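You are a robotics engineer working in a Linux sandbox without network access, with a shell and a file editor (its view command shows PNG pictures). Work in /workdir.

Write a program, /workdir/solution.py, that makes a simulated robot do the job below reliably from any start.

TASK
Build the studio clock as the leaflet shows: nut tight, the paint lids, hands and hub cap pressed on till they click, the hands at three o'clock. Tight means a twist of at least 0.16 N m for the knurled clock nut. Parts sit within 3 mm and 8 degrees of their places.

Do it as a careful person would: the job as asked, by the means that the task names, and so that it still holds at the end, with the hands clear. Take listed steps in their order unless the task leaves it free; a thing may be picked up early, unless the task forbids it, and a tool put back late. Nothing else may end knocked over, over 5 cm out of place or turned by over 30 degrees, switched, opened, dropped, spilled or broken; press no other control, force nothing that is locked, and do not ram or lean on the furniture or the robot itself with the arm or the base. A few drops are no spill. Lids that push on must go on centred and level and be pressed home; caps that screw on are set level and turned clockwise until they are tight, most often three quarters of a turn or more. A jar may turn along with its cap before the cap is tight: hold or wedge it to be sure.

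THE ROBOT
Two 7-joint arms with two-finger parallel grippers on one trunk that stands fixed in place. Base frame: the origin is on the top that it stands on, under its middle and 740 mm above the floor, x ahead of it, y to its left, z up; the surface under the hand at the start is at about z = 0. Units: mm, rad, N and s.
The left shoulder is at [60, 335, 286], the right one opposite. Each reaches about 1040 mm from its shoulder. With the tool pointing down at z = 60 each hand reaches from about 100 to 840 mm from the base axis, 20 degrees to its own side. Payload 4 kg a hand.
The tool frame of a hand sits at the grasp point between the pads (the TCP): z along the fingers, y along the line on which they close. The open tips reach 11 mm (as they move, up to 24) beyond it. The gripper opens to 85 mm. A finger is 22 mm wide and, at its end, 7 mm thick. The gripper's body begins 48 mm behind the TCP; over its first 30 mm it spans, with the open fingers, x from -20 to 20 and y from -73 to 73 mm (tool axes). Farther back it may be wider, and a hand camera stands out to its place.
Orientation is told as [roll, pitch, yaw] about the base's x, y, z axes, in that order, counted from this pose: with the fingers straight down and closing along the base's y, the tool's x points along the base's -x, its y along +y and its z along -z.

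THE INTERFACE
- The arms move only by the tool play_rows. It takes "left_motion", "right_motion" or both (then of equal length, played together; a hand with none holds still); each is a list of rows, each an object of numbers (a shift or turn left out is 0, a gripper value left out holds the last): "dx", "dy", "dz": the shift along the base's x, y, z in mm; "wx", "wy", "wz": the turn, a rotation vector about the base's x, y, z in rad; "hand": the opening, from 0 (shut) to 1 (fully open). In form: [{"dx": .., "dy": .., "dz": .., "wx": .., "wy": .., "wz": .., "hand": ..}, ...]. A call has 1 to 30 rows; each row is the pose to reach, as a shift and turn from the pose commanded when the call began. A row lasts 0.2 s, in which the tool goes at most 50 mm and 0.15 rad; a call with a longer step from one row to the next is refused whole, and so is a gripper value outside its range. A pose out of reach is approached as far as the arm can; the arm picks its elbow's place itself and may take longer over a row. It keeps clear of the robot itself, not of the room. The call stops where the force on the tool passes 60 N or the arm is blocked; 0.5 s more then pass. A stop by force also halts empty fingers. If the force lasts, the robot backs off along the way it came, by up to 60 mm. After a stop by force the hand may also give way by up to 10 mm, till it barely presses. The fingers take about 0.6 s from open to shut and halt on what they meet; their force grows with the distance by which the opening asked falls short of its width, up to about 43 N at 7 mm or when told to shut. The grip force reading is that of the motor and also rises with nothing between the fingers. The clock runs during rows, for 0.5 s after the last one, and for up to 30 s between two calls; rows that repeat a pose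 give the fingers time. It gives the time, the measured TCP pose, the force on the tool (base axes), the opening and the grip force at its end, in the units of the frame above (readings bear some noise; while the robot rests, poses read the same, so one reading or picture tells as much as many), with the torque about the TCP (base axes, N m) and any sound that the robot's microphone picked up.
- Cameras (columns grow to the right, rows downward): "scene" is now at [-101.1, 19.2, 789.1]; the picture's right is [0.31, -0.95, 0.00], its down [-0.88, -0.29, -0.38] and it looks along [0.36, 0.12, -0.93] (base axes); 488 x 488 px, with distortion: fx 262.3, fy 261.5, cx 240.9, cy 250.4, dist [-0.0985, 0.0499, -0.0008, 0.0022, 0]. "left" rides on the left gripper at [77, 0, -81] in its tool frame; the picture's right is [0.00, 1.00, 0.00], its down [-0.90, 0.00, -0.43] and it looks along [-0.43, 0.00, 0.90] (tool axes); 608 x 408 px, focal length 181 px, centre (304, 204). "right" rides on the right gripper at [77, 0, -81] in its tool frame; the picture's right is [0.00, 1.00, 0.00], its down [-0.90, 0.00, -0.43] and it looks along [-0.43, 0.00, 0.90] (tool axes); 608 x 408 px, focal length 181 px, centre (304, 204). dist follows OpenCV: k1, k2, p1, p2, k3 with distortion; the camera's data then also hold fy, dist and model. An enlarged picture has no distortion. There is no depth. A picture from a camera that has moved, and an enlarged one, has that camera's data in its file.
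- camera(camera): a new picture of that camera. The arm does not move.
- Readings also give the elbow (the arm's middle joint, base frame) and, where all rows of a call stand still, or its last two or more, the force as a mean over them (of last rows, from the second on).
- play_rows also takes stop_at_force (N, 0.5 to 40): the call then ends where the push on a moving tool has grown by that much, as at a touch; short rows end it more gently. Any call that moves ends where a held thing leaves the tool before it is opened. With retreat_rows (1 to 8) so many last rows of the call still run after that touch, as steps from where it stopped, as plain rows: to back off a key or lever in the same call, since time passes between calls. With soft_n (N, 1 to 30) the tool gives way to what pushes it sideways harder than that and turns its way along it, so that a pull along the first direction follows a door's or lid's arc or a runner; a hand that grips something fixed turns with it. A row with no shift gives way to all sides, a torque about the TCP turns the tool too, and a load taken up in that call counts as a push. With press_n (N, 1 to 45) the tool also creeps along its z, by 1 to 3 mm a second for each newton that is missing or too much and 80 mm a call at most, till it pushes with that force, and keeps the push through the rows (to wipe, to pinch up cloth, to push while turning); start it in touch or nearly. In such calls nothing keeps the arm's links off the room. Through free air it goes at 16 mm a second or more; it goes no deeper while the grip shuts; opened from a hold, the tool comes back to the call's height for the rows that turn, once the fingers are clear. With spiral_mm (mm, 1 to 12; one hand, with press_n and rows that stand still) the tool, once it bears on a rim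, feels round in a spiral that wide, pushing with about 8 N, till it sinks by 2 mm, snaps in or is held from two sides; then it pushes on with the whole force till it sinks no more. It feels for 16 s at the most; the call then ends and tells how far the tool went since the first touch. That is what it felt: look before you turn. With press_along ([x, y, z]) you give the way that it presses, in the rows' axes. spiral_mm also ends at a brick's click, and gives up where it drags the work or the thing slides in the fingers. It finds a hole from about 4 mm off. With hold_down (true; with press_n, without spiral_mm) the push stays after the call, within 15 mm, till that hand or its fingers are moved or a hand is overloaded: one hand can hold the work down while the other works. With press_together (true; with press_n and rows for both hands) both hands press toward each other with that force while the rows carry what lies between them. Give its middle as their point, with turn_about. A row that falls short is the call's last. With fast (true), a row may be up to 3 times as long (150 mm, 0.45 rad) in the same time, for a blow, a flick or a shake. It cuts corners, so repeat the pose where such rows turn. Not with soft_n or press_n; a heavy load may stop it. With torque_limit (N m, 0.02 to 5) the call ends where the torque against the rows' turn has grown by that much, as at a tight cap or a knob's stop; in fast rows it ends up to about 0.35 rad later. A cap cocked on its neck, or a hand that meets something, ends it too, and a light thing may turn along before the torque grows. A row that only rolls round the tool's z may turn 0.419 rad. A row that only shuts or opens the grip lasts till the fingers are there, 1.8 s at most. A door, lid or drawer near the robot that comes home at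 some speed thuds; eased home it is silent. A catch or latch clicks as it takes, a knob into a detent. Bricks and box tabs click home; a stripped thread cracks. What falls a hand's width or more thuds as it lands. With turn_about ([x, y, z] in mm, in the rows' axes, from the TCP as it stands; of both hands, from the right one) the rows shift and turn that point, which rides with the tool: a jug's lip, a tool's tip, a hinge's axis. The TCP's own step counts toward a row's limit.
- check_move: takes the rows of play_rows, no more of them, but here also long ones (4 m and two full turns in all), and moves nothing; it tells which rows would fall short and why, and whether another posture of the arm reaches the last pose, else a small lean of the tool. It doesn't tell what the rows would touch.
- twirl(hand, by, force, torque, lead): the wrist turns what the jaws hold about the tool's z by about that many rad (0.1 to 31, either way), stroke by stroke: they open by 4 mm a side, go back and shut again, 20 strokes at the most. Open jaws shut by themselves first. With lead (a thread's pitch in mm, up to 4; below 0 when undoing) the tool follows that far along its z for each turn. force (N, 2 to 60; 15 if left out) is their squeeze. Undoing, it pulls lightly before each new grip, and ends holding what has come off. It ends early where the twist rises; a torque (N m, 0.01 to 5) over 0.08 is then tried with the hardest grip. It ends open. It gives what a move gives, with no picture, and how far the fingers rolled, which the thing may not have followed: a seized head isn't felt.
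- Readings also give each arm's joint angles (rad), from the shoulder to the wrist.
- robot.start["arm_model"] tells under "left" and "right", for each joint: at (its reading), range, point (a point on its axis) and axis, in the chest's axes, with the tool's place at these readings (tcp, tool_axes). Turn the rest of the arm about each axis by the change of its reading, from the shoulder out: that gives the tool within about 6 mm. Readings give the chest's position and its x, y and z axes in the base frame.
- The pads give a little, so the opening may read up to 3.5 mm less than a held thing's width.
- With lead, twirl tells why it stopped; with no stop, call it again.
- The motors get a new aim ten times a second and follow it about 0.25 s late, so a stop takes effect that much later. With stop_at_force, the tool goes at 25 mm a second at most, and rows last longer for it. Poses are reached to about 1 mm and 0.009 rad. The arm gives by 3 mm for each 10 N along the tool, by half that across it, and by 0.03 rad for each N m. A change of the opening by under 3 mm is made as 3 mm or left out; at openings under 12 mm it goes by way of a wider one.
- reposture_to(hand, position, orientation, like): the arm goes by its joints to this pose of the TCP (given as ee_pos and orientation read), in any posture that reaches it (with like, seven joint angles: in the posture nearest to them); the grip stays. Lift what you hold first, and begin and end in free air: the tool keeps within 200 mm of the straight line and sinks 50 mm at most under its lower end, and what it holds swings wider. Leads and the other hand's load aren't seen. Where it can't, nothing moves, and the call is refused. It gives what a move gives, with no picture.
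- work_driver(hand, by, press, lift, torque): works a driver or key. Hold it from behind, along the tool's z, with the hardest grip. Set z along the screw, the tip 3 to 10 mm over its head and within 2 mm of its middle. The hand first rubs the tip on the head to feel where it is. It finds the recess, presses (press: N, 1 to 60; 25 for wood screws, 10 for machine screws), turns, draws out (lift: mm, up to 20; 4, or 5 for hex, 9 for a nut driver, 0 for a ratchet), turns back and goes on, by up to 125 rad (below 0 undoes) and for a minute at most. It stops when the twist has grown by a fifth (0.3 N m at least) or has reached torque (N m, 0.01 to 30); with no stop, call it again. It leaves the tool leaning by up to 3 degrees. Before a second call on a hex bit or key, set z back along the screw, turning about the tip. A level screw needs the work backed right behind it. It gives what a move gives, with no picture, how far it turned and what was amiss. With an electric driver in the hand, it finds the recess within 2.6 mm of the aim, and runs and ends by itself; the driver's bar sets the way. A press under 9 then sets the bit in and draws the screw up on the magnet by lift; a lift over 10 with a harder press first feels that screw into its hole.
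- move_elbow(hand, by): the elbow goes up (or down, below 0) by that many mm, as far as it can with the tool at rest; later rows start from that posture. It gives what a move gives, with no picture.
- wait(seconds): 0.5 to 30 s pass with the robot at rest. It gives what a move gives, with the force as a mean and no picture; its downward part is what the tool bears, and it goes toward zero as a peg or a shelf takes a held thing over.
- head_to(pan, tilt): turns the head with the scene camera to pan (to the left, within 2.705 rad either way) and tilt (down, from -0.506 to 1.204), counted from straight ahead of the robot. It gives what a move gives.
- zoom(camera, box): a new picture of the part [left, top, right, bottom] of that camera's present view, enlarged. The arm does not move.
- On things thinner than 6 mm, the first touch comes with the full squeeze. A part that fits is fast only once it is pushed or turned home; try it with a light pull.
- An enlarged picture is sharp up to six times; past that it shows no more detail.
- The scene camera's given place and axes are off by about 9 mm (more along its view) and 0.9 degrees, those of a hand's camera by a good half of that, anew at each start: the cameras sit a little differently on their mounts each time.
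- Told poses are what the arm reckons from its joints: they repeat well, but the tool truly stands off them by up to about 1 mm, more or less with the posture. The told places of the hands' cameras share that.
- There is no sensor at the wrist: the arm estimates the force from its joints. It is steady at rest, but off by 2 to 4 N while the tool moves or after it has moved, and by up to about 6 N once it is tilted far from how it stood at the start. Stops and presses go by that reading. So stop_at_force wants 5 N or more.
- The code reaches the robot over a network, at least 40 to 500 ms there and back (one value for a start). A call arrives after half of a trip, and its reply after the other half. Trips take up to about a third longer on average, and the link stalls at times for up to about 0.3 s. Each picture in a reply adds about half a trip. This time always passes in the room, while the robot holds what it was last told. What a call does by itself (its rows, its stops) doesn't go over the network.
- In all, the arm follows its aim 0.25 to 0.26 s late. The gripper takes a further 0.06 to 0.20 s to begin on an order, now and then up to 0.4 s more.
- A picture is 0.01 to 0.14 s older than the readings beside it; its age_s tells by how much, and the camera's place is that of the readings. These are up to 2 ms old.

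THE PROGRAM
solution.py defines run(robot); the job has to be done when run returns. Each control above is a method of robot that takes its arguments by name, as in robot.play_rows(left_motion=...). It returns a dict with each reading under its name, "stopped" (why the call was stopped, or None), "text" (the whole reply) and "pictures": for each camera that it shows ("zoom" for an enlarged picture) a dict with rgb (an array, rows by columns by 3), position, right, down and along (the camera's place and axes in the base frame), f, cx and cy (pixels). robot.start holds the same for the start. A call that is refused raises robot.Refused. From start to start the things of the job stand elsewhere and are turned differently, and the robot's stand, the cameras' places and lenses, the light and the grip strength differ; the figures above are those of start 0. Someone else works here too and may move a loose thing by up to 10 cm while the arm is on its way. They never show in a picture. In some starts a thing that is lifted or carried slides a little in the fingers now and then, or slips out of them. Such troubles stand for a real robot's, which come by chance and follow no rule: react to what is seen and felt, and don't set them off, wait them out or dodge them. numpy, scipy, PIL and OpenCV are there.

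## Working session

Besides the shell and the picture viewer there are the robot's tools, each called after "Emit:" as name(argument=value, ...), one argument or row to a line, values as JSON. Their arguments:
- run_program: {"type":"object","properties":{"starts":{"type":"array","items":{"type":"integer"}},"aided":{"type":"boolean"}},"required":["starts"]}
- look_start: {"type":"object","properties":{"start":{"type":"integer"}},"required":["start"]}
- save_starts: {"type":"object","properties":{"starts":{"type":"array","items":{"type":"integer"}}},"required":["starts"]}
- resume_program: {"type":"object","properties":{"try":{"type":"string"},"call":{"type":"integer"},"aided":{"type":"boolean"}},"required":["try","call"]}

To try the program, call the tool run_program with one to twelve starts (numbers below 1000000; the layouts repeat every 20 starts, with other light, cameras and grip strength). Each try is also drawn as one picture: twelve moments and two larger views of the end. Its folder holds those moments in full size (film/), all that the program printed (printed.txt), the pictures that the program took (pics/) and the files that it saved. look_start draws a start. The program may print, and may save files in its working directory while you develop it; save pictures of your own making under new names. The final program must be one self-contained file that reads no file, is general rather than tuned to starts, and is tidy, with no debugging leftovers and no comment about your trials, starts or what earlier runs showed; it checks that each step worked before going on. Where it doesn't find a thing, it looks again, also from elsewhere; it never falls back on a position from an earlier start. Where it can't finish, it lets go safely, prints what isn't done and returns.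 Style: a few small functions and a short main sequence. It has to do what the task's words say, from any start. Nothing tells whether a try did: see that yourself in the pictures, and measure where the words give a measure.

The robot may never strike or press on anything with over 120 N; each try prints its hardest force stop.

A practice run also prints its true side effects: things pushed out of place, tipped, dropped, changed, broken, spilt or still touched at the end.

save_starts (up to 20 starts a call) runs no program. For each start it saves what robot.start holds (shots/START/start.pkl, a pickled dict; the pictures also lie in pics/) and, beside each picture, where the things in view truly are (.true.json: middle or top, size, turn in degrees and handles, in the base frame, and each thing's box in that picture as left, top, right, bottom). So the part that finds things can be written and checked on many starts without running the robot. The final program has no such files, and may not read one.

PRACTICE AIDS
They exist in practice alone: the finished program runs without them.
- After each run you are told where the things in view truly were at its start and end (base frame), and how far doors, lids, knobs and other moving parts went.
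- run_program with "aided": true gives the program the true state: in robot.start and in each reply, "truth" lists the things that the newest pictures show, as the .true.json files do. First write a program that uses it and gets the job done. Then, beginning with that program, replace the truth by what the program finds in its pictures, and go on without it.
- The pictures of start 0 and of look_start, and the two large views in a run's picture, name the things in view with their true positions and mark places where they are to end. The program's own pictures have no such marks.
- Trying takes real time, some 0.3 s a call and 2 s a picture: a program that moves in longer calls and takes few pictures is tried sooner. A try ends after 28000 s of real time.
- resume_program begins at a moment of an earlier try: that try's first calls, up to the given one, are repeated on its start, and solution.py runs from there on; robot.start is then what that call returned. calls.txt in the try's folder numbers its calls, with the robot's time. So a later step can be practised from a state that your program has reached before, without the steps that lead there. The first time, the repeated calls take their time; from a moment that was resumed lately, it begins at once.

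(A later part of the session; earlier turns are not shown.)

```bash
cd /workdir && wc -l src/*.py && cat src/30_arm.py src/40_bench.py
```

```text
   93 src/10_geometry.py
   28 src/15_parts.py
   60 src/17_colours.py
   53 src/18_kit.py
  219 src/20_vision.py
   85 src/25_finding.py
  230 src/30_arm.py
  161 src/40_bench.py
  121 src/50_planning.py
  151 src/60_handling.py
  213 src/70_fitting.py
 1414 total
# ---------------------------------------------------------------- arms

DOWN = np.diag([-1.0, 1.0, -1.0, 1.0])
LENS = np.array([77.0, 0.0, -81.0])
LENS_AXES = np.array([[0, 1, 0], [-0.903, 0, -0.43], [-0.43, 0, 0.903]])
ROW_KEYS = ("dx", "dy", "dz", "wx", "wy", "wz")
CARRY = 90.0    # height of the finger tips on the way
LANE = 330.0    # long ways keep this near to the robot, off the leaflet
BODY = np.vstack([box((-20, 20), (-73, 0, 73), [-48]), box((-45, 60, 100), (-30, 30), (-70, -110)), box([0], (-50, 50), [-300])])
POSTS = [(np.array(middle, float), radius) for middle, radius in (((0, 0), 48), ((-70, 0), 45), ((60, 335), 55), ((60, -335), 55))]


def stance_at(spot, z, yaw, tilt=0.0):
    """A stance: where the shut finger tips end, a yaw that counts whole turns, and a tilt about the closing line."""
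    return np.array([spot[0], spot[1], z, yaw, tilt], float)


def tool(stance):
    """The tool's pose in a stance."""
    x, y, z, yaw, tilt = stance
    return pose(x, y, z + 11 * abs(np.sin(tilt)), yaw, tilt) @ DOWN @ pose(z=-24)


def stance_of(frame, yaw_near):
    """The stance for a pose of the tool."""
    yaw = np.arctan2(-frame[0, 1], frame[1, 1])
    tilt = np.arctan2(frame[2, 0], -frame[2, 2])
    end = apply(frame, (0, 0, 24))
    return stance_at(end, end[2] - 11 * abs(np.sin(tilt)), yaw_near + wrap(yaw - yaw_near), tilt)


def raised(stance, by):
    return stance + np.array([0, 0, by, 0, 0])


def at_height(stance, z):
    return raised(stance, z - stance[2])


def finger(opening, side):
    """One finger's hull in the tool frame."""
    end, pad = np.interp(opening, [0, 25, 35, 56, 73, 85], [24, 23.7, 22.8, 19.7, 15.5, 11]), opening / 2
    section = [(11, 0, end), (11, 7.5, end), (13, 14, end - 8), (18, 36, end - 62), (11, 0, end - 38)]
    return np.array([(sign * x, side * (pad + y), z) for x, y, z in section for sign in (1, -1)])


def outside(value, low, high):
    return np.maximum(0, np.maximum(low - value, value - high))


class Arm:
    def __init__(self, robot, side):
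        self.robot, self.side = robot, side
        self.sign = 1 if side == "left" else -1
        self.shoulder = np.array([60.0, 335.0 * self.sign])
        self.mount, self.calibrated, self.parked = np.eye(4), False, False
        self.clicks = 0
        self.load = None    # the pose of a held part in the tool's frame
        self.read(robot.start)
        self.rejoin(2 * PI * self.sign * (self.joints[6] < 0))

    def read(self, reply):
        def value(name):
            return np.array(reply[f"{self.side}_{name}"])
        self.now = pose(*value("ee_pos"), *value("orientation")[::-1]) @ DOWN
        self.opening, self.joints, self.twist = float(value("opening")), value("joint angles"), value("torque")[2]
        self.reply = reply
        self.clicks += "snap" in reply.get("text", "").partition("heard")[2][:80]
        return reply

    def rejoin(self, yaw_near):
        """Takes the measured pose for the commanded one."""
        self.stance, self.aim = stance_of(self.now, yaw_near), self.now.copy()

    def height(self):
        return stance_of(self.now, 0.0)[2]

    def bearing(self, spot):
        return np.arctan2(*(spot[:2] - self.shoulder)[::-1])

    def within(self, spot, near, far):
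        """The nearest spot whose distance from the shoulder lies between near and far."""
        return self.shoulder + np.clip(length(spot[:2] - self.shoulder), near, far) * direction(self.bearing(spot))

    def yaw(self, spot, roll):
        """The yaw at which the wrist is rolled this far from its stop; it is at ease from 0.4 to 5.2."""
        return self.bearing(spot) + self.sign * roll

    def stance_for(self, frame):
        return stance_of(frame, self.yaw(frame[:3, 3], 2.8))

    def strain(self, stance):
        """How awkward a stance is: near 0 at ease, over 5 out of reach or in touch with the robot's own posts."""
        frame = tool(stance)
        wrist, body = apply(frame, (0, 0, -307)), apply(frame, BODY)
        roll = self.sign * (stance[3] - self.bearing(wrist))
        gap = min(length(body[:, :2] - middle).min() - radius for middle, radius in POSTS)
        return (outside(length(wrist[:2] - self.shoulder), 243, 700) / 4 + 5 * outside(roll, 0.4, 5.2)
                + 0.05 * abs(roll - 2.8) + max(0, 25 - gap) / 8)

    # Moving

    def play(self, rows, **options):
        return self.read(self.robot.play_rows(**{self.side + "_motion": rows}, **options))

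    def row(self, stance):
        goal = tool(stance)
        turn = Rotation.from_matrix(goal[:3, :3] @ self.aim[:3, :3].T).as_rotvec()
        return dict(zip(ROW_KEYS, map(float, np.r_[goal[:3, 3] - self.aim[:3, 3], turn])))

    def line(self, stances, step, angle):
        """Stances at most a step and an angle apart that lead through the given ones."""
        way, last = [], self.stance
        for goal in stances:
            change = goal - last
            count = int(np.ceil(max(length(change[:3]) / step, length(change[3:]) / angle, 1e-9)))
            way += [last + change * k / count for k in range(1, count + 1)]
            last = goal
        return way

    def reaches(self, *stances):
        rows = [self.row(stance) for stance in self.line(stances, 400, 1.2)]
        return "every row is in reach" in self.robot.check_move(**{self.side + "_motion": rows[:30]})["text"]

    def move(self, *stances, opening=None, step=40.0, angle=0.125, dwell=0, **options):
        """Goes through the stances in straight lines; tells why it did not arrive, if it didn't."""
        way = self.line(stances, step, angle)
        way += way[-1:] * dwell
        for first in range(0, len(way), 22):
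            leg = way[first:first + 22]
            rows = [self.row(stance) for stance in leg]
            if opening is not None:
                rows[0]["hand"] = opening / 85
            stopped = self.play(rows, **options)["stopped"]
            miss = self.now[:3, 3] - tool(leg[-1])[:3, 3]
            slew = abs(wrap(stance_of(self.now, 0.0)[3] - leg[-1][3]))
            if stopped or length(miss) > (2 if first + 22 >= len(way) else 8) or slew > 0.05:
                self.rejoin(min(leg, key=lambda stance: np.abs((tool(stance) - self.now) * [99, 99, 99, 1]).sum())[3])
                return stopped or "fell short"
            self.stance, self.aim = leg[-1], pose(*miss / 4) @ tool(leg[-1])
        return None

    def go(self, *stances, **options):
        """Moves through free air."""
        why = self.move(*stances, **options)
        if why == "fell short" and length(self.stance[:3] - stances[-1][:3]) < 25:
            why = self.move(stances[-1], **options)
        if why:
            raise Trouble(f"the {self.side} arm was stopped: {why}")

    def route(self, start, goal):
        """A way through the air that keeps off the leaflet and leads round the robot's own posts."""
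        start, goal = (at_height(stance, max(stance[2], CARRY)) for stance in (start, goal))
        if length(goal[:2] - start[:2]) < 130 and abs(goal[3] - start[3]) < 0.4:
            return [start, goal]
        way = np.linspace(start, goal, 7)
        way[:, 0] = np.minimum(way[:, 0], LANE)
        for middle, radius in POSTS:
            radius += 200 if all(middle == self.shoulder) else 140
            depth = np.sqrt(np.maximum(radius ** 2 - (way[:, 1] - middle[1]) ** 2, 0))
            way[:, 0] = np.where(depth > 0, np.maximum(way[:, 0], middle[0] + depth), way[:, 0])
        return [start, *way, goal]

    def travel(self, goal, **options):
        self.go(*self.route(self.stance, goal), goal, dwell=2, **options)

    def swing(self, spot, z, yaw):
        """Goes by the joints, high up, into the natural posture."""
        if self.stance[2] < 140:
            front = self.shoulder + (320, 0)
            self.travel(stance_at(front, 150, np.clip(self.stance[3], *sorted(self.yaw(front, roll) for roll in (1, 4.6)))))
        bearing = self.bearing(spot)
        like = [-self.sign * bearing, 0.3, 0.0, 1.6, 0.0, 1.3, PI - self.sign * (yaw - bearing)]
        self.read(self.robot.reposture_to(hand=self.side, position=tool(stance_at(spot, z, yaw))[:3, 3].tolist(),
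                                          orientation=[0.0, 0.0, float(wrap(yaw))], like=[*map(float, like)]))
        self.rejoin(yaw)
        self.parked = False

    def park(self):
        if not self.parked:
            self.swing(self.shoulder + 420 * direction(1.2 * self.sign), 200, 2.7 * self.sign)
            self.parked = True

    def limber(self):
        """Comes down to the work, with the elbow up."""
        if self.stance[2] > 140 or self.joints[1] < 0.15 or abs(self.joints[2]) > 1.4:
            self.swing(self.shoulder + (320, 0), 150, 2.7 * self.sign)
            self.go(at_height(self.stance, CARRY + 20))

    def roll_to(self, yaw, **options):
        """Turns the upright tool about its own axis."""
        return self.move(stance_at(self.stance, self.stance[2], yaw), **{"angle": 0.39, **options})

    def lower(self, stance, force=9):
        """Lowers the tool until it is there or bears on something; gives the height that is left."""
        for _ in range(4):
            before = self.height()
            if not self.move(stance, step=4, dwell=2, stop_at_force=force) or self.height() > before - 1:
                break
        return self.height() - stance[2]

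    def press(self, force, rows=8):
        """Pushes straight down, giving way to the sides."""
        self.play([{}] * rows, press_n=force, press_along=[0, 0, -1], soft_n=2)
        self.rejoin(self.stance[3])

    def grip(self, opening):
        for _ in range(3):
            if not self.play([{"hand": opening / 85}])["stopped"]:
                return
            self.rejoin(self.stance[3])

    def look(self, point=None, radius=None):
        """A picture of the hand's camera, enlarged to a ball about a point."""
        zoom = 1.0
        if point is not None:
            ray = apply(np.linalg.inv(self.mount), LENS_AXES @ (apply(np.linalg.inv(self.now), point) - LENS))
            zoom = np.clip(204 * ray[2] / (180.6 * radius), 1, 6)
        if zoom < 1.1:
            picture = self.robot.camera(camera=self.side)["pictures"][self.side]
        else:
            whole = np.array([304.0, 204.0])
            middle = np.clip(whole + 180.6 * ray[:2] / ray[2], whole / zoom, 2 * whole - whole / zoom)
            corners = np.r_[middle - whole / zoom, middle + whole / zoom]
            picture = self.robot.zoom(camera=self.side, box=corners.tolist())["pictures"]["zoom"]
        view = View(picture, self.mount)
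        view.blockers = [apply(self.now, finger(self.opening, side)) for side in (1, -1)]
        return view


# ---------------------------------------------------------------- what the robot knows of the bench

class Bench:
    def __init__(self, robot):
        self.robot = robot
        self.arms = [Arm(robot, "left"), Arm(robot, "right")]
        self.arm = self.arms[0]     # the arm at work
        self.clock = None           # the clock's frame
        self.shaft = np.zeros(2)    # the shaft's place in that frame
        self.built = []             # the parts that are on the clock
        self.seen = {}              # the newest sighting of each loose part
        self.doubts = []            # (part, spot) pairs at which taking the part has failed
        self.rail = None            # the heading of the rail that the gasket and the washer lie on
        self.table = None

    def use(self, arm):
        """Clears the way for one arm."""
        for other in self.arms:
            if other is not arm:
                other.park()
        self.arm = arm
        return arm

    def overlook(self, y):
        """Holds a hand's camera high above the table at this y."""
        arm = self.use(self.arms[0 if y > 100 else 1])
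        arm.swing(arm.within(np.array([LANE, y]), 390, 620), 300, arm.sign * PI / 2)
        return arm

    def wide_views(self):
        yield from map(View, self.robot.start["pictures"].values())
        for y in (250, 650, -150):
            yield self.overlook(y).look()

    def find_back(self):
        for view in self.wide_views():
            for score, frame in spot(view, back.marks, 0, [0]):
                if score > 0.75:
                    self.clock = frame
                    return
        raise Trouble("the clock's back is nowhere to be seen")

    def calibrate(self, arm, part):
        """Finds how the hand's camera sits, from views of one thing with the wrist rolled in steps."""
        guess = self.clock if part is back else self.seen[part].frame
        self.use(arm).limber()
        for _ in range(4):
            middle, views, frames = arm.within(xy(guess), 250, 690), [], []
            for roll in np.linspace(0.6, 5.0, 5):
                stance = stance_at(middle, 75, arm.yaw(middle, roll))
                arm.go(stance, angle=0.39, dwell=2) if views else arm.travel(stance, opening=85)
                views.append(arm.look(guess[:3, 3], part.shape.size / 2 + 45))
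                frame = self.glimpse(views[-1], part, guess, [frame[2, 3] for frame in frames[-1:]] or (0, -9, 9, -18, 18))
                if frame is None:
                    break
                frames.append(frame)
            else:
                mount, guess, share = calibrate(views, part.shape, frames)
                if share > 0.55:
                    arm.mount, arm.calibrated = mount, True
                    self.clock = guess if part is back else self.clock
                    return
            found = [Sighting(score, frame, None) for score, frame in spot(arm.look(), part.marks, 0, [0])]
            guess = likeliest(found, guess).frame if found else guess
        raise Trouble(f"the {arm.side} camera could not be calibrated")

    @staticmethod
    def glimpse(view, part, guess, heights):
        """The pose of a thing near a guess, by a camera that is not yet calibrated."""
        for height in heights:
            found = likeliest(sightings(view, part, height), guess)
            if found and found.score > 0.4 and length(xy(found.frame) - xy(guess)) < 45:
                frame, share = locate(view, part.shape, found.frame, 2, 0.02 * part.keyed, rise=6, tip=0.01)
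                if share > 0.55:
                    return frame
        return None

    def survey(self):
        """Looks over the table from above and notes where each loose part lies."""
        loose = [part for part in STEPS if part not in self.built]
        views, found = [], []
        for y in xy(self.clock)[1] + np.array([260, -100, -460]):
            arm = self.overlook(y)
            wide = arm.look()
            tiles = [arm.look(np.array([x, y + side, 0]), 170) for x in (160, 470) for side in (-110, 110)]
            views += [wide, *tiles]
            for part in loose:
                for view in [wide] if part is palette else tiles:
                    found += [(part, seen) for seen in sightings(view, part, part.grounds[0])]
        self.seen = {}
        for part, seen in sorted(found, key=lambda pair: -self.belief(*pair)):
            free = all(length(xy(seen.frame) - xy(other.frame)) > 14 for other in self.seen.values())
            if part not in self.seen and seen.score > 0.2 and free:
                self.seen[part] = seen
        self.align_rings()
        self.table = Table(views, [self.clock] + [self.seen[part].frame for part in [palette] if part in self.seen])

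    def belief(self, part, seen):
        doubts = sum(what is part and length(xy(seen.frame) - spot) < 14 for what, spot in self.doubts)
        return seen.score - length(xy(seen.frame) - xy(self.clock)) / 3000 - 0.1 * doubts

    def align_rings(self):
        """Gives the gasket and the washer the heading of the rail that they lie on."""
        if gasket in self.seen and washer in self.seen:
            self.rail = np.arctan2(*(xy(self.seen[washer].frame) - xy(self.seen[gasket].frame))[::-1])
        for part in (gasket, washer):
            if part in self.seen and self.rail is not None:
                self.seen[part].frame = pose(*self.seen[part].frame[:3, 3], self.rail)

    def room(self, points, spared=()):
        """How far these points are from all that lies on the table."""
        taken = [(xy(seen.frame), min(part.shape.size, 40)) for part, seen in self.seen.items()]
        if palette in self.built:
            taken += [(xy(self.clock @ pose(x)), radius) for x, radius in ((0, 112), (-105, 85))]
        return self.table.room(points, taken, spared)

    def sight_clock(self, arm, hiding=()):
        """Measures the clock's pose, and follows it if it was moved."""
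        for _ in range(2):
            view = arm.look(self.clock[:3, 3] + (0, 0, 25), 85)
            view.blockers += hiding
            frame, share = locate(view, face(self.built), self.clock, 5, 0.06, rise=1.5, tip=0.005)
            if share > 0.45:
                self.clock = pose(*frame[:3, 3], heading(frame))
                return
            self.seek_clock(arm.look())
        raise Trouble("the clock is not where it was")

    def seek_clock(self, view):
        """Looks for the clock anywhere in a wide picture; tells whether it was found."""
        whole = palette if palette in self.built else back
        fits = [locate(view, face(self.built), frame @ np.linalg.inv(whole.seat), 16, PI if whole is back else 0.27, rise=1.5)
                for _, frame in spot(view, whole.marks, whole.seat[2, 3], angles(whole.yaws))]
        frame, share = max(fits, key=lambda fit: fit[1], default=(None, 0))
        if share > 0.4:
            self.clock = right_way_round(view, frame @ whole.seat) @ np.linalg.inv(whole.seat) if whole is palette else frame
        return share > 0.4

    def find_clock(self):
        """Looks for the clock from high above."""
        if not any(self.seek_clock(self.overlook(xy(self.clock)[1] + side).look()) for side in (0, 200, -200)):
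            raise Trouble("the clock is nowhere to be seen")

    def sight_shaft(self, arm):
        """Measures where the shaft stands, for the movement has play in its pocket."""
        middle = xy(self.clock)
        self.use(arm).limber()
        yaw = np.clip(arm.stance[3], *sorted(arm.yaw(middle, roll) for roll in (0.6, 5)))
        arm.travel(stance_at(arm.within(middle, 240, 705), 80, yaw), opening=45)
        self.sight_clock(arm)
        guess = self.clock @ pose(*self.shaft, 4)
        frame, share = locate(arm.look(guess[:3, 3] + (0, 0, 50), 15), Shape(SHAFT[1:]), guess, 2.5)
        if share > 0.4:
            self.shaft = xy(np.linalg.inv(self.clock) @ frame)

    def seat(self, part):
        """Where a part belongs."""
        on_shaft = part is not movement and part not in lids
        return self.clock @ pose(*self.shaft * on_shaft * (0.5 if part is palette else 1)) @ part.seat
```

```bash
cd /workdir && cat src/50_planning.py src/60_handling.py src/70_fitting.py
```

```text
# ---------------------------------------------------------------- choosing grips

TILTS = (0.0, 0.1, -0.1, 0.2, -0.2, 0.32, -0.32, 0.45)


@dataclass
class Plan:
    cost: float
    arm: Arm
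    pick: np.ndarray
    put: np.ndarray
    spare: np.ndarray = None    # where the part is set down if it is not taken to the clock


def awkwardness(bench, arm, stance):
    gap = bench.table.clearance(apply(tool(stance), BODY)).min()
    return arm.strain(stance) + max(0, 25 - gap) / 5


def pick_stance(arm, part, frame, grip, tilt):
    """The stance in which the tool's axis runs through the part's middle."""
    yaw = heading(frame) + grip
    tilt += np.arcsin(frame[:2, 2] @ direction(yaw))
    middle, (_, _, ground) = apply(frame @ pose(yaw=grip), [part.middle, (part.middle[0], 0, 0)])
    z = ground + part.tip if ground > 12 else max(ground + part.tip, ground + 0.4 * (part is not movement))
    spot = middle[:2] - direction(yaw) * np.tan(tilt) * (middle[2] - z - 11 * abs(np.sin(tilt)))
    return arm.stance_for(tool(stance_at(spot, z, yaw, tilt)))


def footing(part, seen, stance):
    """The share of the ground under the open fingers that something else takes up."""
    reach = part.gape / 2 + np.array([3, 8, 13, 18])
    points = apply(pose(*stance[:2], seen.frame[2, 3] + 4, stance[3]), box((-13, -7, 0, 7, 13), np.r_[reach, -reach], [0]))
    clear = GROUND + " brown" if stance[2] > 8.5 else "table"
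    return 1 - seen.view.has(clear, points).mean()


def overhang(grip):
    """The cost of holding the palette by two wells that are far from its heavy end."""
    return 0.6 * (grip - PI) ** 2


def crowding(bench, part, stance):
    """How far the opening fingers would come too near to the lids that are in place."""
    others = [bench.seat(other)[:3, 3] for other in lids if other in bench.built]
    local = np.abs(apply(np.linalg.inv(tool(stance)), np.reshape(others, (-1, 3))))[:, :2]
    return np.maximum(0, 15 - length(np.maximum(local - (13, part.gape / 2 + 15), 0))).sum() * (part in lids)


def best_put(bench, arm, part, hold, goal, free):
    """The least awkward stance that brings a held part to the goal, with its cost; free leaves its turn open."""
    stances = [arm.stance_for(goal @ pose(yaw=yaw) @ np.linalg.inv(hold)) for yaw in angles(24 if free else 1)]
    costs = [awkwardness(bench, arm, stance) + crowding(bench, part, stance) / 2 for stance in stances]
    return min(costs), stances[np.argmin(costs)]


def plans(bench, part, seen, goal, free, fuss):
    """Ways for one arm to take a part to the goal, the best first; fuss is the cost of tilting the tool."""
    found = []
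    for arm in bench.arms:
        for tilt in TILTS[:1] if part is palette else TILTS:
            picks = [pick_stance(arm, part, seen.frame, grip, tilt) for grip in part.grips]
            costs = [awkwardness(bench, arm, pick) + (overhang(grip) if part is palette else 8 * footing(part, seen, pick))
                     + 10 * abs(seen.frame[:2, 2] @ direction(pick[3] + PI / 2))
                     + (0.5 if arm.parked else 0.1 * abs(pick[3] - arm.stance[3])) for pick, grip in zip(picks, part.grips)]
            for index in np.argsort(costs)[:7 if part is palette else 2]:
                if costs[index] < 12:
                    hold = np.linalg.inv(tool(picks[index])) @ seen.frame
                    cost, put = best_put(bench, arm, part, hold, goal, free)
                    found.append(Plan(costs[index] + cost + fuss * abs(put[4]), arm, picks[index], put))
    return sorted(found, key=lambda plan: plan.cost)


def spare_place(bench, part, near):
    """A bare place on the table that both arms reach with ease."""
    spots = box(np.arange(130, 460, 15), np.arange(-300, 301, 15), [0])
    costs = 5 * outside(bench.room(spots), part.shape.size + 35, np.inf) + length(spots[:, :2] - xy(near)) / 10
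    for arm in bench.arms:
        costs += outside(length(spots[:, :2] - arm.shoulder), 270, 660)
    return pose(*spots[costs.argmin()])


def choose(bench, part):
    """The best plan that an arm can carry out, by way of a spare place if that is easier."""
    seen, goal, fuss = bench.seen[part], bench.seat(part), 40 if part is nut else 5
    options = plans(bench, part, seen, goal, not part.keyed, fuss)
    if part not in (gasket, washer, palette) and (not options or options[0].cost > 2.5):
        spare = spare_place(bench, part, seen.frame)
        there = [Sighting(1, spare @ pose(yaw=yaw), seen.view) for yaw in angles(4 if part.keyed else 1)]
        onward = min((plan.cost for stop in there for plan in plans(bench, part, stop, goal, not part.keyed, fuss)), default=99)
        options += [replace(plan, cost=plan.cost + onward + 1, spare=spare) for plan in plans(bench, part, seen, spare, True, 1)]
    for plan in sorted(options, key=lambda plan: plan.cost)[:12]:
        arm = bench.use(plan.arm)
        arm.limber()
        if arm.reaches(*arm.route(arm.stance, plan.pick), plan.pick, *arm.route(plan.pick, plan.put), plan.put):
            return plan
    raise Trouble(f"no arm reaches the {part.name}")


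def best_clock_pose(bench):
    """A pose for the back, near its present one, that leaves room for the palette and is well in reach."""
    board = np.vstack([circle(113, 0, count=24), box((-110, -135, -160, -185), (-75, -45, -15, 15, 45, 70), [0])])
    shifts = np.vstack([[0, 0], 20 * direction(angles(8)), 40 * direction(angles(12))])
    frames = np.array([pose(*xy(bench.clock) + shift, 0, heading(bench.clock) + turn) for shift in shifts for turn in angles(36)])
    room = bench.room(np.array([apply(frame, board) for frame in frames]), [(xy(bench.clock), 122)])
    source = bench.seen[palette].frame
    lifter = min(bench.arms, key=lambda arm: length(xy(source) - arm.shoulder))

    def strains(frame):
        return np.array([lifter.strain(pick_stance(lifter, palette, frame, grip, 0)) for grip in palette.grips])

    def cost(frame):
        reach = min(outside(length(xy(frame) - arm.shoulder), 245, 690) for arm in bench.arms)
        changed = length(xy(frame) - xy(bench.clock)) / 40 + 0.3 * abs(wrap(heading(frame) - heading(bench.clock)))
        return reach / 8 + changed + min(lifting + strains(frame)) + 0.3 * abs(wrap(heading(frame) - heading(source)))

    lifting = strains(source) + overhang(np.array(palette.grips))
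    cramped = np.maximum(0, 14 - room).sum(1) / 10
    return frames[min(np.flatnonzero(cramped < cramped.min() + 4), key=lambda index: cramped[index] + cost(frames[index]))]


# ---------------------------------------------------------------- taking and bringing

def refind(bench, arm, part):
    """Looks for a part near where it was last seen."""
    last = bench.seen[part].frame
    for radius in (part.shape.size + 60, 400):
        view = arm.look(last[:3, 3], radius)
        found = likeliest(sightings(view, part, last[2, 3]), last)
        if found and found.score > 0.4 and length(xy(found.frame) - xy(last)) < 135:
            if not part.keyed:
                found.frame = pose(*found.frame[:3, 3], heading(last))
            bench.seen[part] = found
            return True
    return False


def measure(arm, part, seen):
    """The pose of a part under the hand, from the sighting from above and a close picture."""
    view = arm.look(apply(seen.frame, (0, 0, 6)), part.shape.size + 8)
    turn = 0.04 * part.keyed
    close, share = locate(view, part.shape, seen.frame, 6, turn, rise=4)
    if share < 0.4:
        raise Trouble(f"the {part.name} is not where it was")
    z = crossing([seen.view, view], [seen.frame, close])[2]
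    ground = min(part.grounds, key=lambda ground: abs(ground - z))
    return at_level(view, close, np.clip(z, ground - 1.3, ground + 1.3))


def look_down(bench, arm, plan):
    """Holds the camera nearly straight above the place of a grip."""
    yaws = plan.pick[3] + wrap(angles(12))
    stances = [stance_at(plan.pick[:2] + reach * direction(yaw), CARRY, yaw) for yaw in yaws for reach in (80, 50)]
    costs = [awkwardness(bench, arm, stance) + 0.4 * abs(stance[3] - plan.pick[3]) for stance in stances]
    arm.travel(stances[np.argmin(costs + np.tile([0, 0.5], len(yaws)))], opening=85)


def approach(bench, part):
    """Finds the part afresh from above with the arm that is to take it; gives that arm's plan."""
    plan = choose(bench, part)
    for _ in range(3):
        arm = plan.arm
        if not arm.calibrated:
            loose = [lid for lid in lids if lid in bench.seen]
            bench.calibrate(arm, min(loose, key=lambda lid: abs(length(xy(bench.seen[lid].frame) - arm.shoulder) - 470)))
        if part is palette:
            bench.sight_shaft(arm)
        look_down(bench, arm, plan)
        before = bench.seen[part].frame
        if not refind(bench, arm, part):
            bench.doubts.append((part, xy(bench.seen.pop(part).frame)))
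            raise Trouble(f"the {part.name} is not where it was")
        plan = choose(bench, part)
        if plan.arm is arm and length(xy(bench.seen[part].frame) - xy(before)) < 20:
            return plan
    raise Trouble(f"the {part.name} does not stay in its place")


def take(bench, part, plan):
    """Measures a part from close by and grips it."""
    arm = plan.arm
    arm.travel(raised(plan.pick, 45 if part is movement else 32), opening=part.gape + (0 if part is palette else 5))
    frame = bench.seen[part].frame = measure(arm, part, bench.seen[part])
    grip = min(part.grips, key=lambda grip: abs(wrap(heading(frame) + grip - plan.pick[3])))
    pick = pick_stance(arm, part, frame, grip, plan.pick[4])
    arm.go(at_height(pick, arm.stance[2]))
    if arm.lower(pick) > 1.5:
        raise Trouble(f"the fingers found no room beside the {part.name}")
    arm.grip(part.squeeze)
    if not holds(arm, part):
        raise Trouble(f"the {part.name} is not between the fingers")
    arm.load = np.linalg.inv(arm.now) @ frame
    arm.load[1, 3] = 0.0


def holds(arm, part):
    return abs(arm.opening - part.width) < 2.5


def check_hold(arm, part):
    """The pose of a held part in the tool's frame, as the camera shows it."""
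    expected = arm.now @ arm.load
    view = arm.look(apply(expected, (0, 0, 6)), part.shape.size + 8)
    loose = {"rise": 3, "tip": 0.05} if part is palette else {}
    frame, share = locate(view, part.shape, expected, 3, 0.15 * part.keyed, **loose)
    if share < 0.3 or not holds(arm, part):
        raise Trouble(f"the {part.name} has slipped in the fingers")
    return arm.load if part is gasket else np.linalg.inv(arm.now) @ frame


def hover(bench, arm, part):
    """Brings a held part above its seat; gives the stance that would seat it."""
    for _ in range(3):
        _, put = best_put(bench, arm, part, arm.load, bench.seat(part), not part.keyed)
        arm.travel(at_height(put, 76 + max(part.tip, 0)))
        arm.load = check_hold(arm, part)
        held = arm.now @ arm.load
        if part is not palette:
            bench.sight_clock(arm, [apply(held, points) for points in part.shape.solids or [part.shape.points]])
        seat = bench.seat(part)
        shift = seat[:3, 3] - held[:3, 3]
        turn = wrap(heading(seat) - heading(held)) * part.keyed
        if length(shift[:2]) < 6 and abs(turn) < 0.2:
            return stance_of(pose(*seat[:3, 3], turn) @ pose(*-held[:3, 3]) @ arm.now, arm.stance[3])
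    raise Trouble("the clock does not stay in its place")


def set_down(bench, arm, part, place, free=True):
    """Stands a held part on a bare place."""
    _, put = best_put(bench, arm, part, arm.load, place, free)
    arm.travel(raised(put, 15))
    arm.lower(put, 7)
    bench.seen[part].frame = arm.now @ arm.load
    let_go(arm, part)


def let_go(arm, part):
    arm.grip(part.gape)
    arm.load = None
    arm.go(at_height(arm.stance, CARRY))


def insert(arm, part, put, short, clear=lambda: True):
    """Lowers a held part to so far short of its seat; where it bears on a rim, it is lifted and tried a little aside.

    Gives the stance that seats it."""
    for offset in np.vstack([[0, 0], 0.9 * direction(angles(5) * 2), 1.7 * direction(angles(7) * 3)]):
        aim = stance_at(put[:2] + offset, *put[2:])
        arm.go(at_height(aim, arm.stance[2]), dwell=3)
        if arm.lower(raised(aim, short)) < 1.8 and clear():
            return aim
        arm.go(at_height(aim, arm.height() + 5))
    raise Trouble(f"the {part.name} does not go in")


def inspect(bench, arm, part):
    """Checks with the empty hand that a part sits in its place."""
    if part is palette:
        arm.go(stance_at(xy(bench.clock), CARRY, *arm.stance[3:]))
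    bench.built.append(part)
    try:
        bench.sight_clock(arm)
        seat = bench.seat(part)
        view = arm.look(apply(seat, (0, 0, 6)), part.shape.size + 8)
        frame, share = locate(view, part.shape, seat, 5, 0.3 * part.keyed)
    finally:
        bench.built.remove(part)
    turn = abs(wrap(heading(frame) - heading(seat))) * part.keyed
    if share < 0.25 or length(xy(frame) - xy(seat)) > 1.6 or turn > 0.09:
        raise Trouble(f"the {part.name} does not sit in its place")


# ---------------------------------------------------------------- fitting the parts

def fit_movement(bench, arm, part, put):
    insert(arm, part, put, 0)
    let_go(arm, part)


def fit_palette(bench, arm, part, put):
    """The palette hides the clock and tips in the fingers where it bears on something, so it is watched on the way down."""
    def level():
        return lean(np.linalg.inv(arm.load) @ check_hold(arm, part)) < 0.016

    for short in (39, 17, 4):
        put = insert(arm, part, put, short, level)
    arm.lower(put, 6)
    let_go(arm, part)


def tamp(arm, put, spot, top, opening):
    """Sets the finger tips just above a part's top."""
    yaw, tilt = put[3:]
    above = stance_at(spot - 8 * np.sign(tilt) * (abs(tilt) > 0.05) * direction(yaw), top + 3, yaw, tilt)
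    arm.go(at_height(put, CARRY - 8))
    arm.go(at_height(above, CARRY - 8), opening=opening, dwell=4)
    arm.lower(above)


def fit_gasket(bench, arm, part, put):
    """The gasket is tight on the thread: it is pushed down held, then home with the finger tips."""
    put = insert(arm, part, put, 25)
    arm.press(18, rows=11)
    arm.grip(part.gape)
    arm.load = None
    tamp(arm, put, xy(bench.seat(part)), 30, 14)
    arm.press(18, rows=12)
    if arm.height() > 24:
        raise Trouble("the gasket is not down on the movement")
    arm.go(at_height(put, CARRY), opening=30)


def fit_washer(bench, arm, part, put):
    """The finger tips reach below the washer, so it slides the last bit by itself."""
    insert(arm, part, put, 4.5)
    let_go(arm, part)


def twist(arm):
    """The torque against a clockwise turn; the reading errs anew with each move, so it is a mean over small ones."""
    readings = []
    for _ in range(8):
        arm.roll_to(arm.stance[3] - 0.015, dwell=2)
        readings.append(arm.twist)
    return np.mean(readings)


def fit_nut(bench, arm, part, put):
    """Sets the nut on the thread and turns it down, stroke by stroke, slowly toward the end."""
    insert(arm, part, put, 7)
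    arm.press(6, rows=4)
    arm.load = None
    middle = arm.stance[:2]
    end = min(arm.yaw(middle, roll) for roll in (0.45, 0.45 + 1.5 * PI))
    turned_by = 0.0
    while turned_by < 50:
        before = arm.stance[3]
        if turned_by < 23:
            suspect = arm.roll_to(end, torque_limit=0.35)
        else:
            suspect = arm.roll_to(before - 0.22) or arm.twist > 0.17
        if suspect and twist(arm) > 0.24:
            let_go(arm, part)
            bench.seek_clock(arm.look())
            return
        turned_by += before - arm.stance[3]
        if arm.stance[3] < end + 0.1:
            arm.grip(part.gape)
            arm.go(stance_at(middle, 34, arm.stance[3]))
            arm.roll_to(arm.stance[3] + 1.5 * PI)
            arm.grip(0)
    raise Trouble("the nut does not tighten")


def press_home(arm, forces, clicks):
    """Presses ever harder; tells whether the part has clicked."""
    for force in forces:
        if arm.clicks == clicks:
            arm.press(force)
    return arm.clicks > clicks


def snap_on(bench, arm, part, put):
    """Lids, hands and cap: pressed in the grip, then if need be harder with the finger tips, till they click."""
    clicks = arm.clicks
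    put = insert(arm, part, put, 2)
    clicked = press_home(arm, (17, 25), clicks)
    arm.grip(part.gape)
    arm.load = None
    if not clicked:
        seat = bench.seat(part)
        tamp(arm, put, xy(seat), seat[2, 3] + (22 if part in lids else 11), {hour_hand: 8, minute_hand: 6}.get(part, 0))
        if not press_home(arm, (28, 37, 45), clicks):
            raise Trouble(f"the {part.name} did not click")
    arm.go(at_height(put, CARRY))
    if arm.opening < 20:
        arm.grip(40)


def face_clock(bench):
    """Turns the back by its movement so that the palette will have room."""
    goal = best_clock_pose(bench)
    for _ in range(4):
        turn = wrap(heading(goal) - heading(bench.clock))
        if abs(turn) < 0.1 and length(xy(goal) - xy(bench.clock)) < 8:
            return
        step = pose(*xy(goal), 0, heading(bench.clock) + np.clip(turn, -1.7, 1.7)) @ movement.seat
        options = []
        for arm in bench.arms:
            for grip, tilt in itertools.product(movement.grips, TILTS):
                pick = pick_stance(arm, movement, bench.seat(movement), grip, tilt)
                put = stance_of(step @ np.linalg.inv(bench.seat(movement)) @ tool(pick), pick[3])
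                options.append(Plan(arm.strain(pick) + arm.strain(put) + 5 * abs(tilt) + arm.parked / 2, arm, pick, put))
        plan = min(options, key=lambda plan: plan.cost)
        arm, before = bench.use(plan.arm), bench.clock
        arm.limber()
        arm.travel(at_height(plan.pick, 70), opening=movement.gape)
        bench.sight_clock(arm)
        if length(xy(bench.clock) - xy(before)) > 10:
            goal = best_clock_pose(bench)
            continue
        pick = stance_of(bench.clock @ np.linalg.inv(before) @ tool(plan.pick), plan.pick[3])
        arm.go(at_height(pick, 70))
        if arm.lower(raised(pick, 1)) < 2:
            arm.grip(0)
            held = np.linalg.inv(arm.now) @ bench.clock
            arm.move(at_height(plan.put, arm.stance[2]), step=10, dwell=2)
            bench.clock = pose(*xy(arm.now @ held), 0, heading(arm.now @ held))
        let_go(arm, movement)
        bench.sight_clock(arm)


FITTERS = {movement: fit_movement, gasket: fit_gasket, palette: fit_palette, washer: fit_washer, nut: fit_nut}


def fetch_and_fit(bench, part):
    """One try at a part; it may only bring the part to a spare place, from which it is easier to fit."""
    if part not in bench.seen:
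        bench.find_clock()
        bench.survey()
    if part not in bench.seen:
        raise Trouble(f"the {part.name} is nowhere to be seen")
    if part is palette:
        face_clock(bench)
    plan = approach(bench, part)
    take(bench, part, plan)
    if plan.spare is not None:
        set_down(bench, plan.arm, part, plan.spare)
        return
    put = hover(bench, plan.arm, part)
    FITTERS.get(part, snap_on)(bench, plan.arm, part, put)
    del bench.seen[part]
    inspect(bench, plan.arm, part)
    bench.built.append(part)
    if part in (movement, palette, lids[-1]):
        bench.sight_shaft(plan.arm)


def recover(bench, part):
    """Empties the hand safely after a try that failed."""
    arm = bench.arm
    if arm.load is not None and holds(arm, part):
        source = bench.seen[part].frame
        set_down(bench, arm, part, source, not part.keyed and part not in (gasket, washer))
    else:
        if arm.load is not None or length(arm.stance[:2] - xy(bench.clock)) < 110:
            bench.seen.pop(part, None)
        if arm.stance[2] < 70:
            arm.grip(max(arm.opening, part.gape))
        arm.load = None
        arm.move(at_height(arm.stance, max(arm.stance[2], CARRY)))
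    bench.find_clock()


def mount(bench, part):
    troubles = []
    while part not in bench.built and len(troubles) < 6:
        try:
            fetch_and_fit(bench, part)
            troubles.append("no arm brings it to the clock")
        except (Trouble, bench.robot.Refused) as trouble:
            troubles.append(trouble)
            recover(bench, part)
    if part not in bench.built:
        raise Trouble(troubles[-1])


def prepare(bench):
    """Finds the back, calibrates the hands' cameras on it and looks the table over."""
    for arm in bench.arms:
        arm.go(at_height(arm.stance, 310))
    bench.find_back()
    for arm in bench.arms:
        if length(xy(bench.clock) - arm.shoulder) < 790:
            bench.calibrate(arm, back)
    bench.survey()


def run(robot):
    bench = Bench(robot)
    prepare(bench)
    for part in STEPS[len(bench.built):]:
        mount(bench, part)
    for arm in bench.arms:
        arm.park()
```

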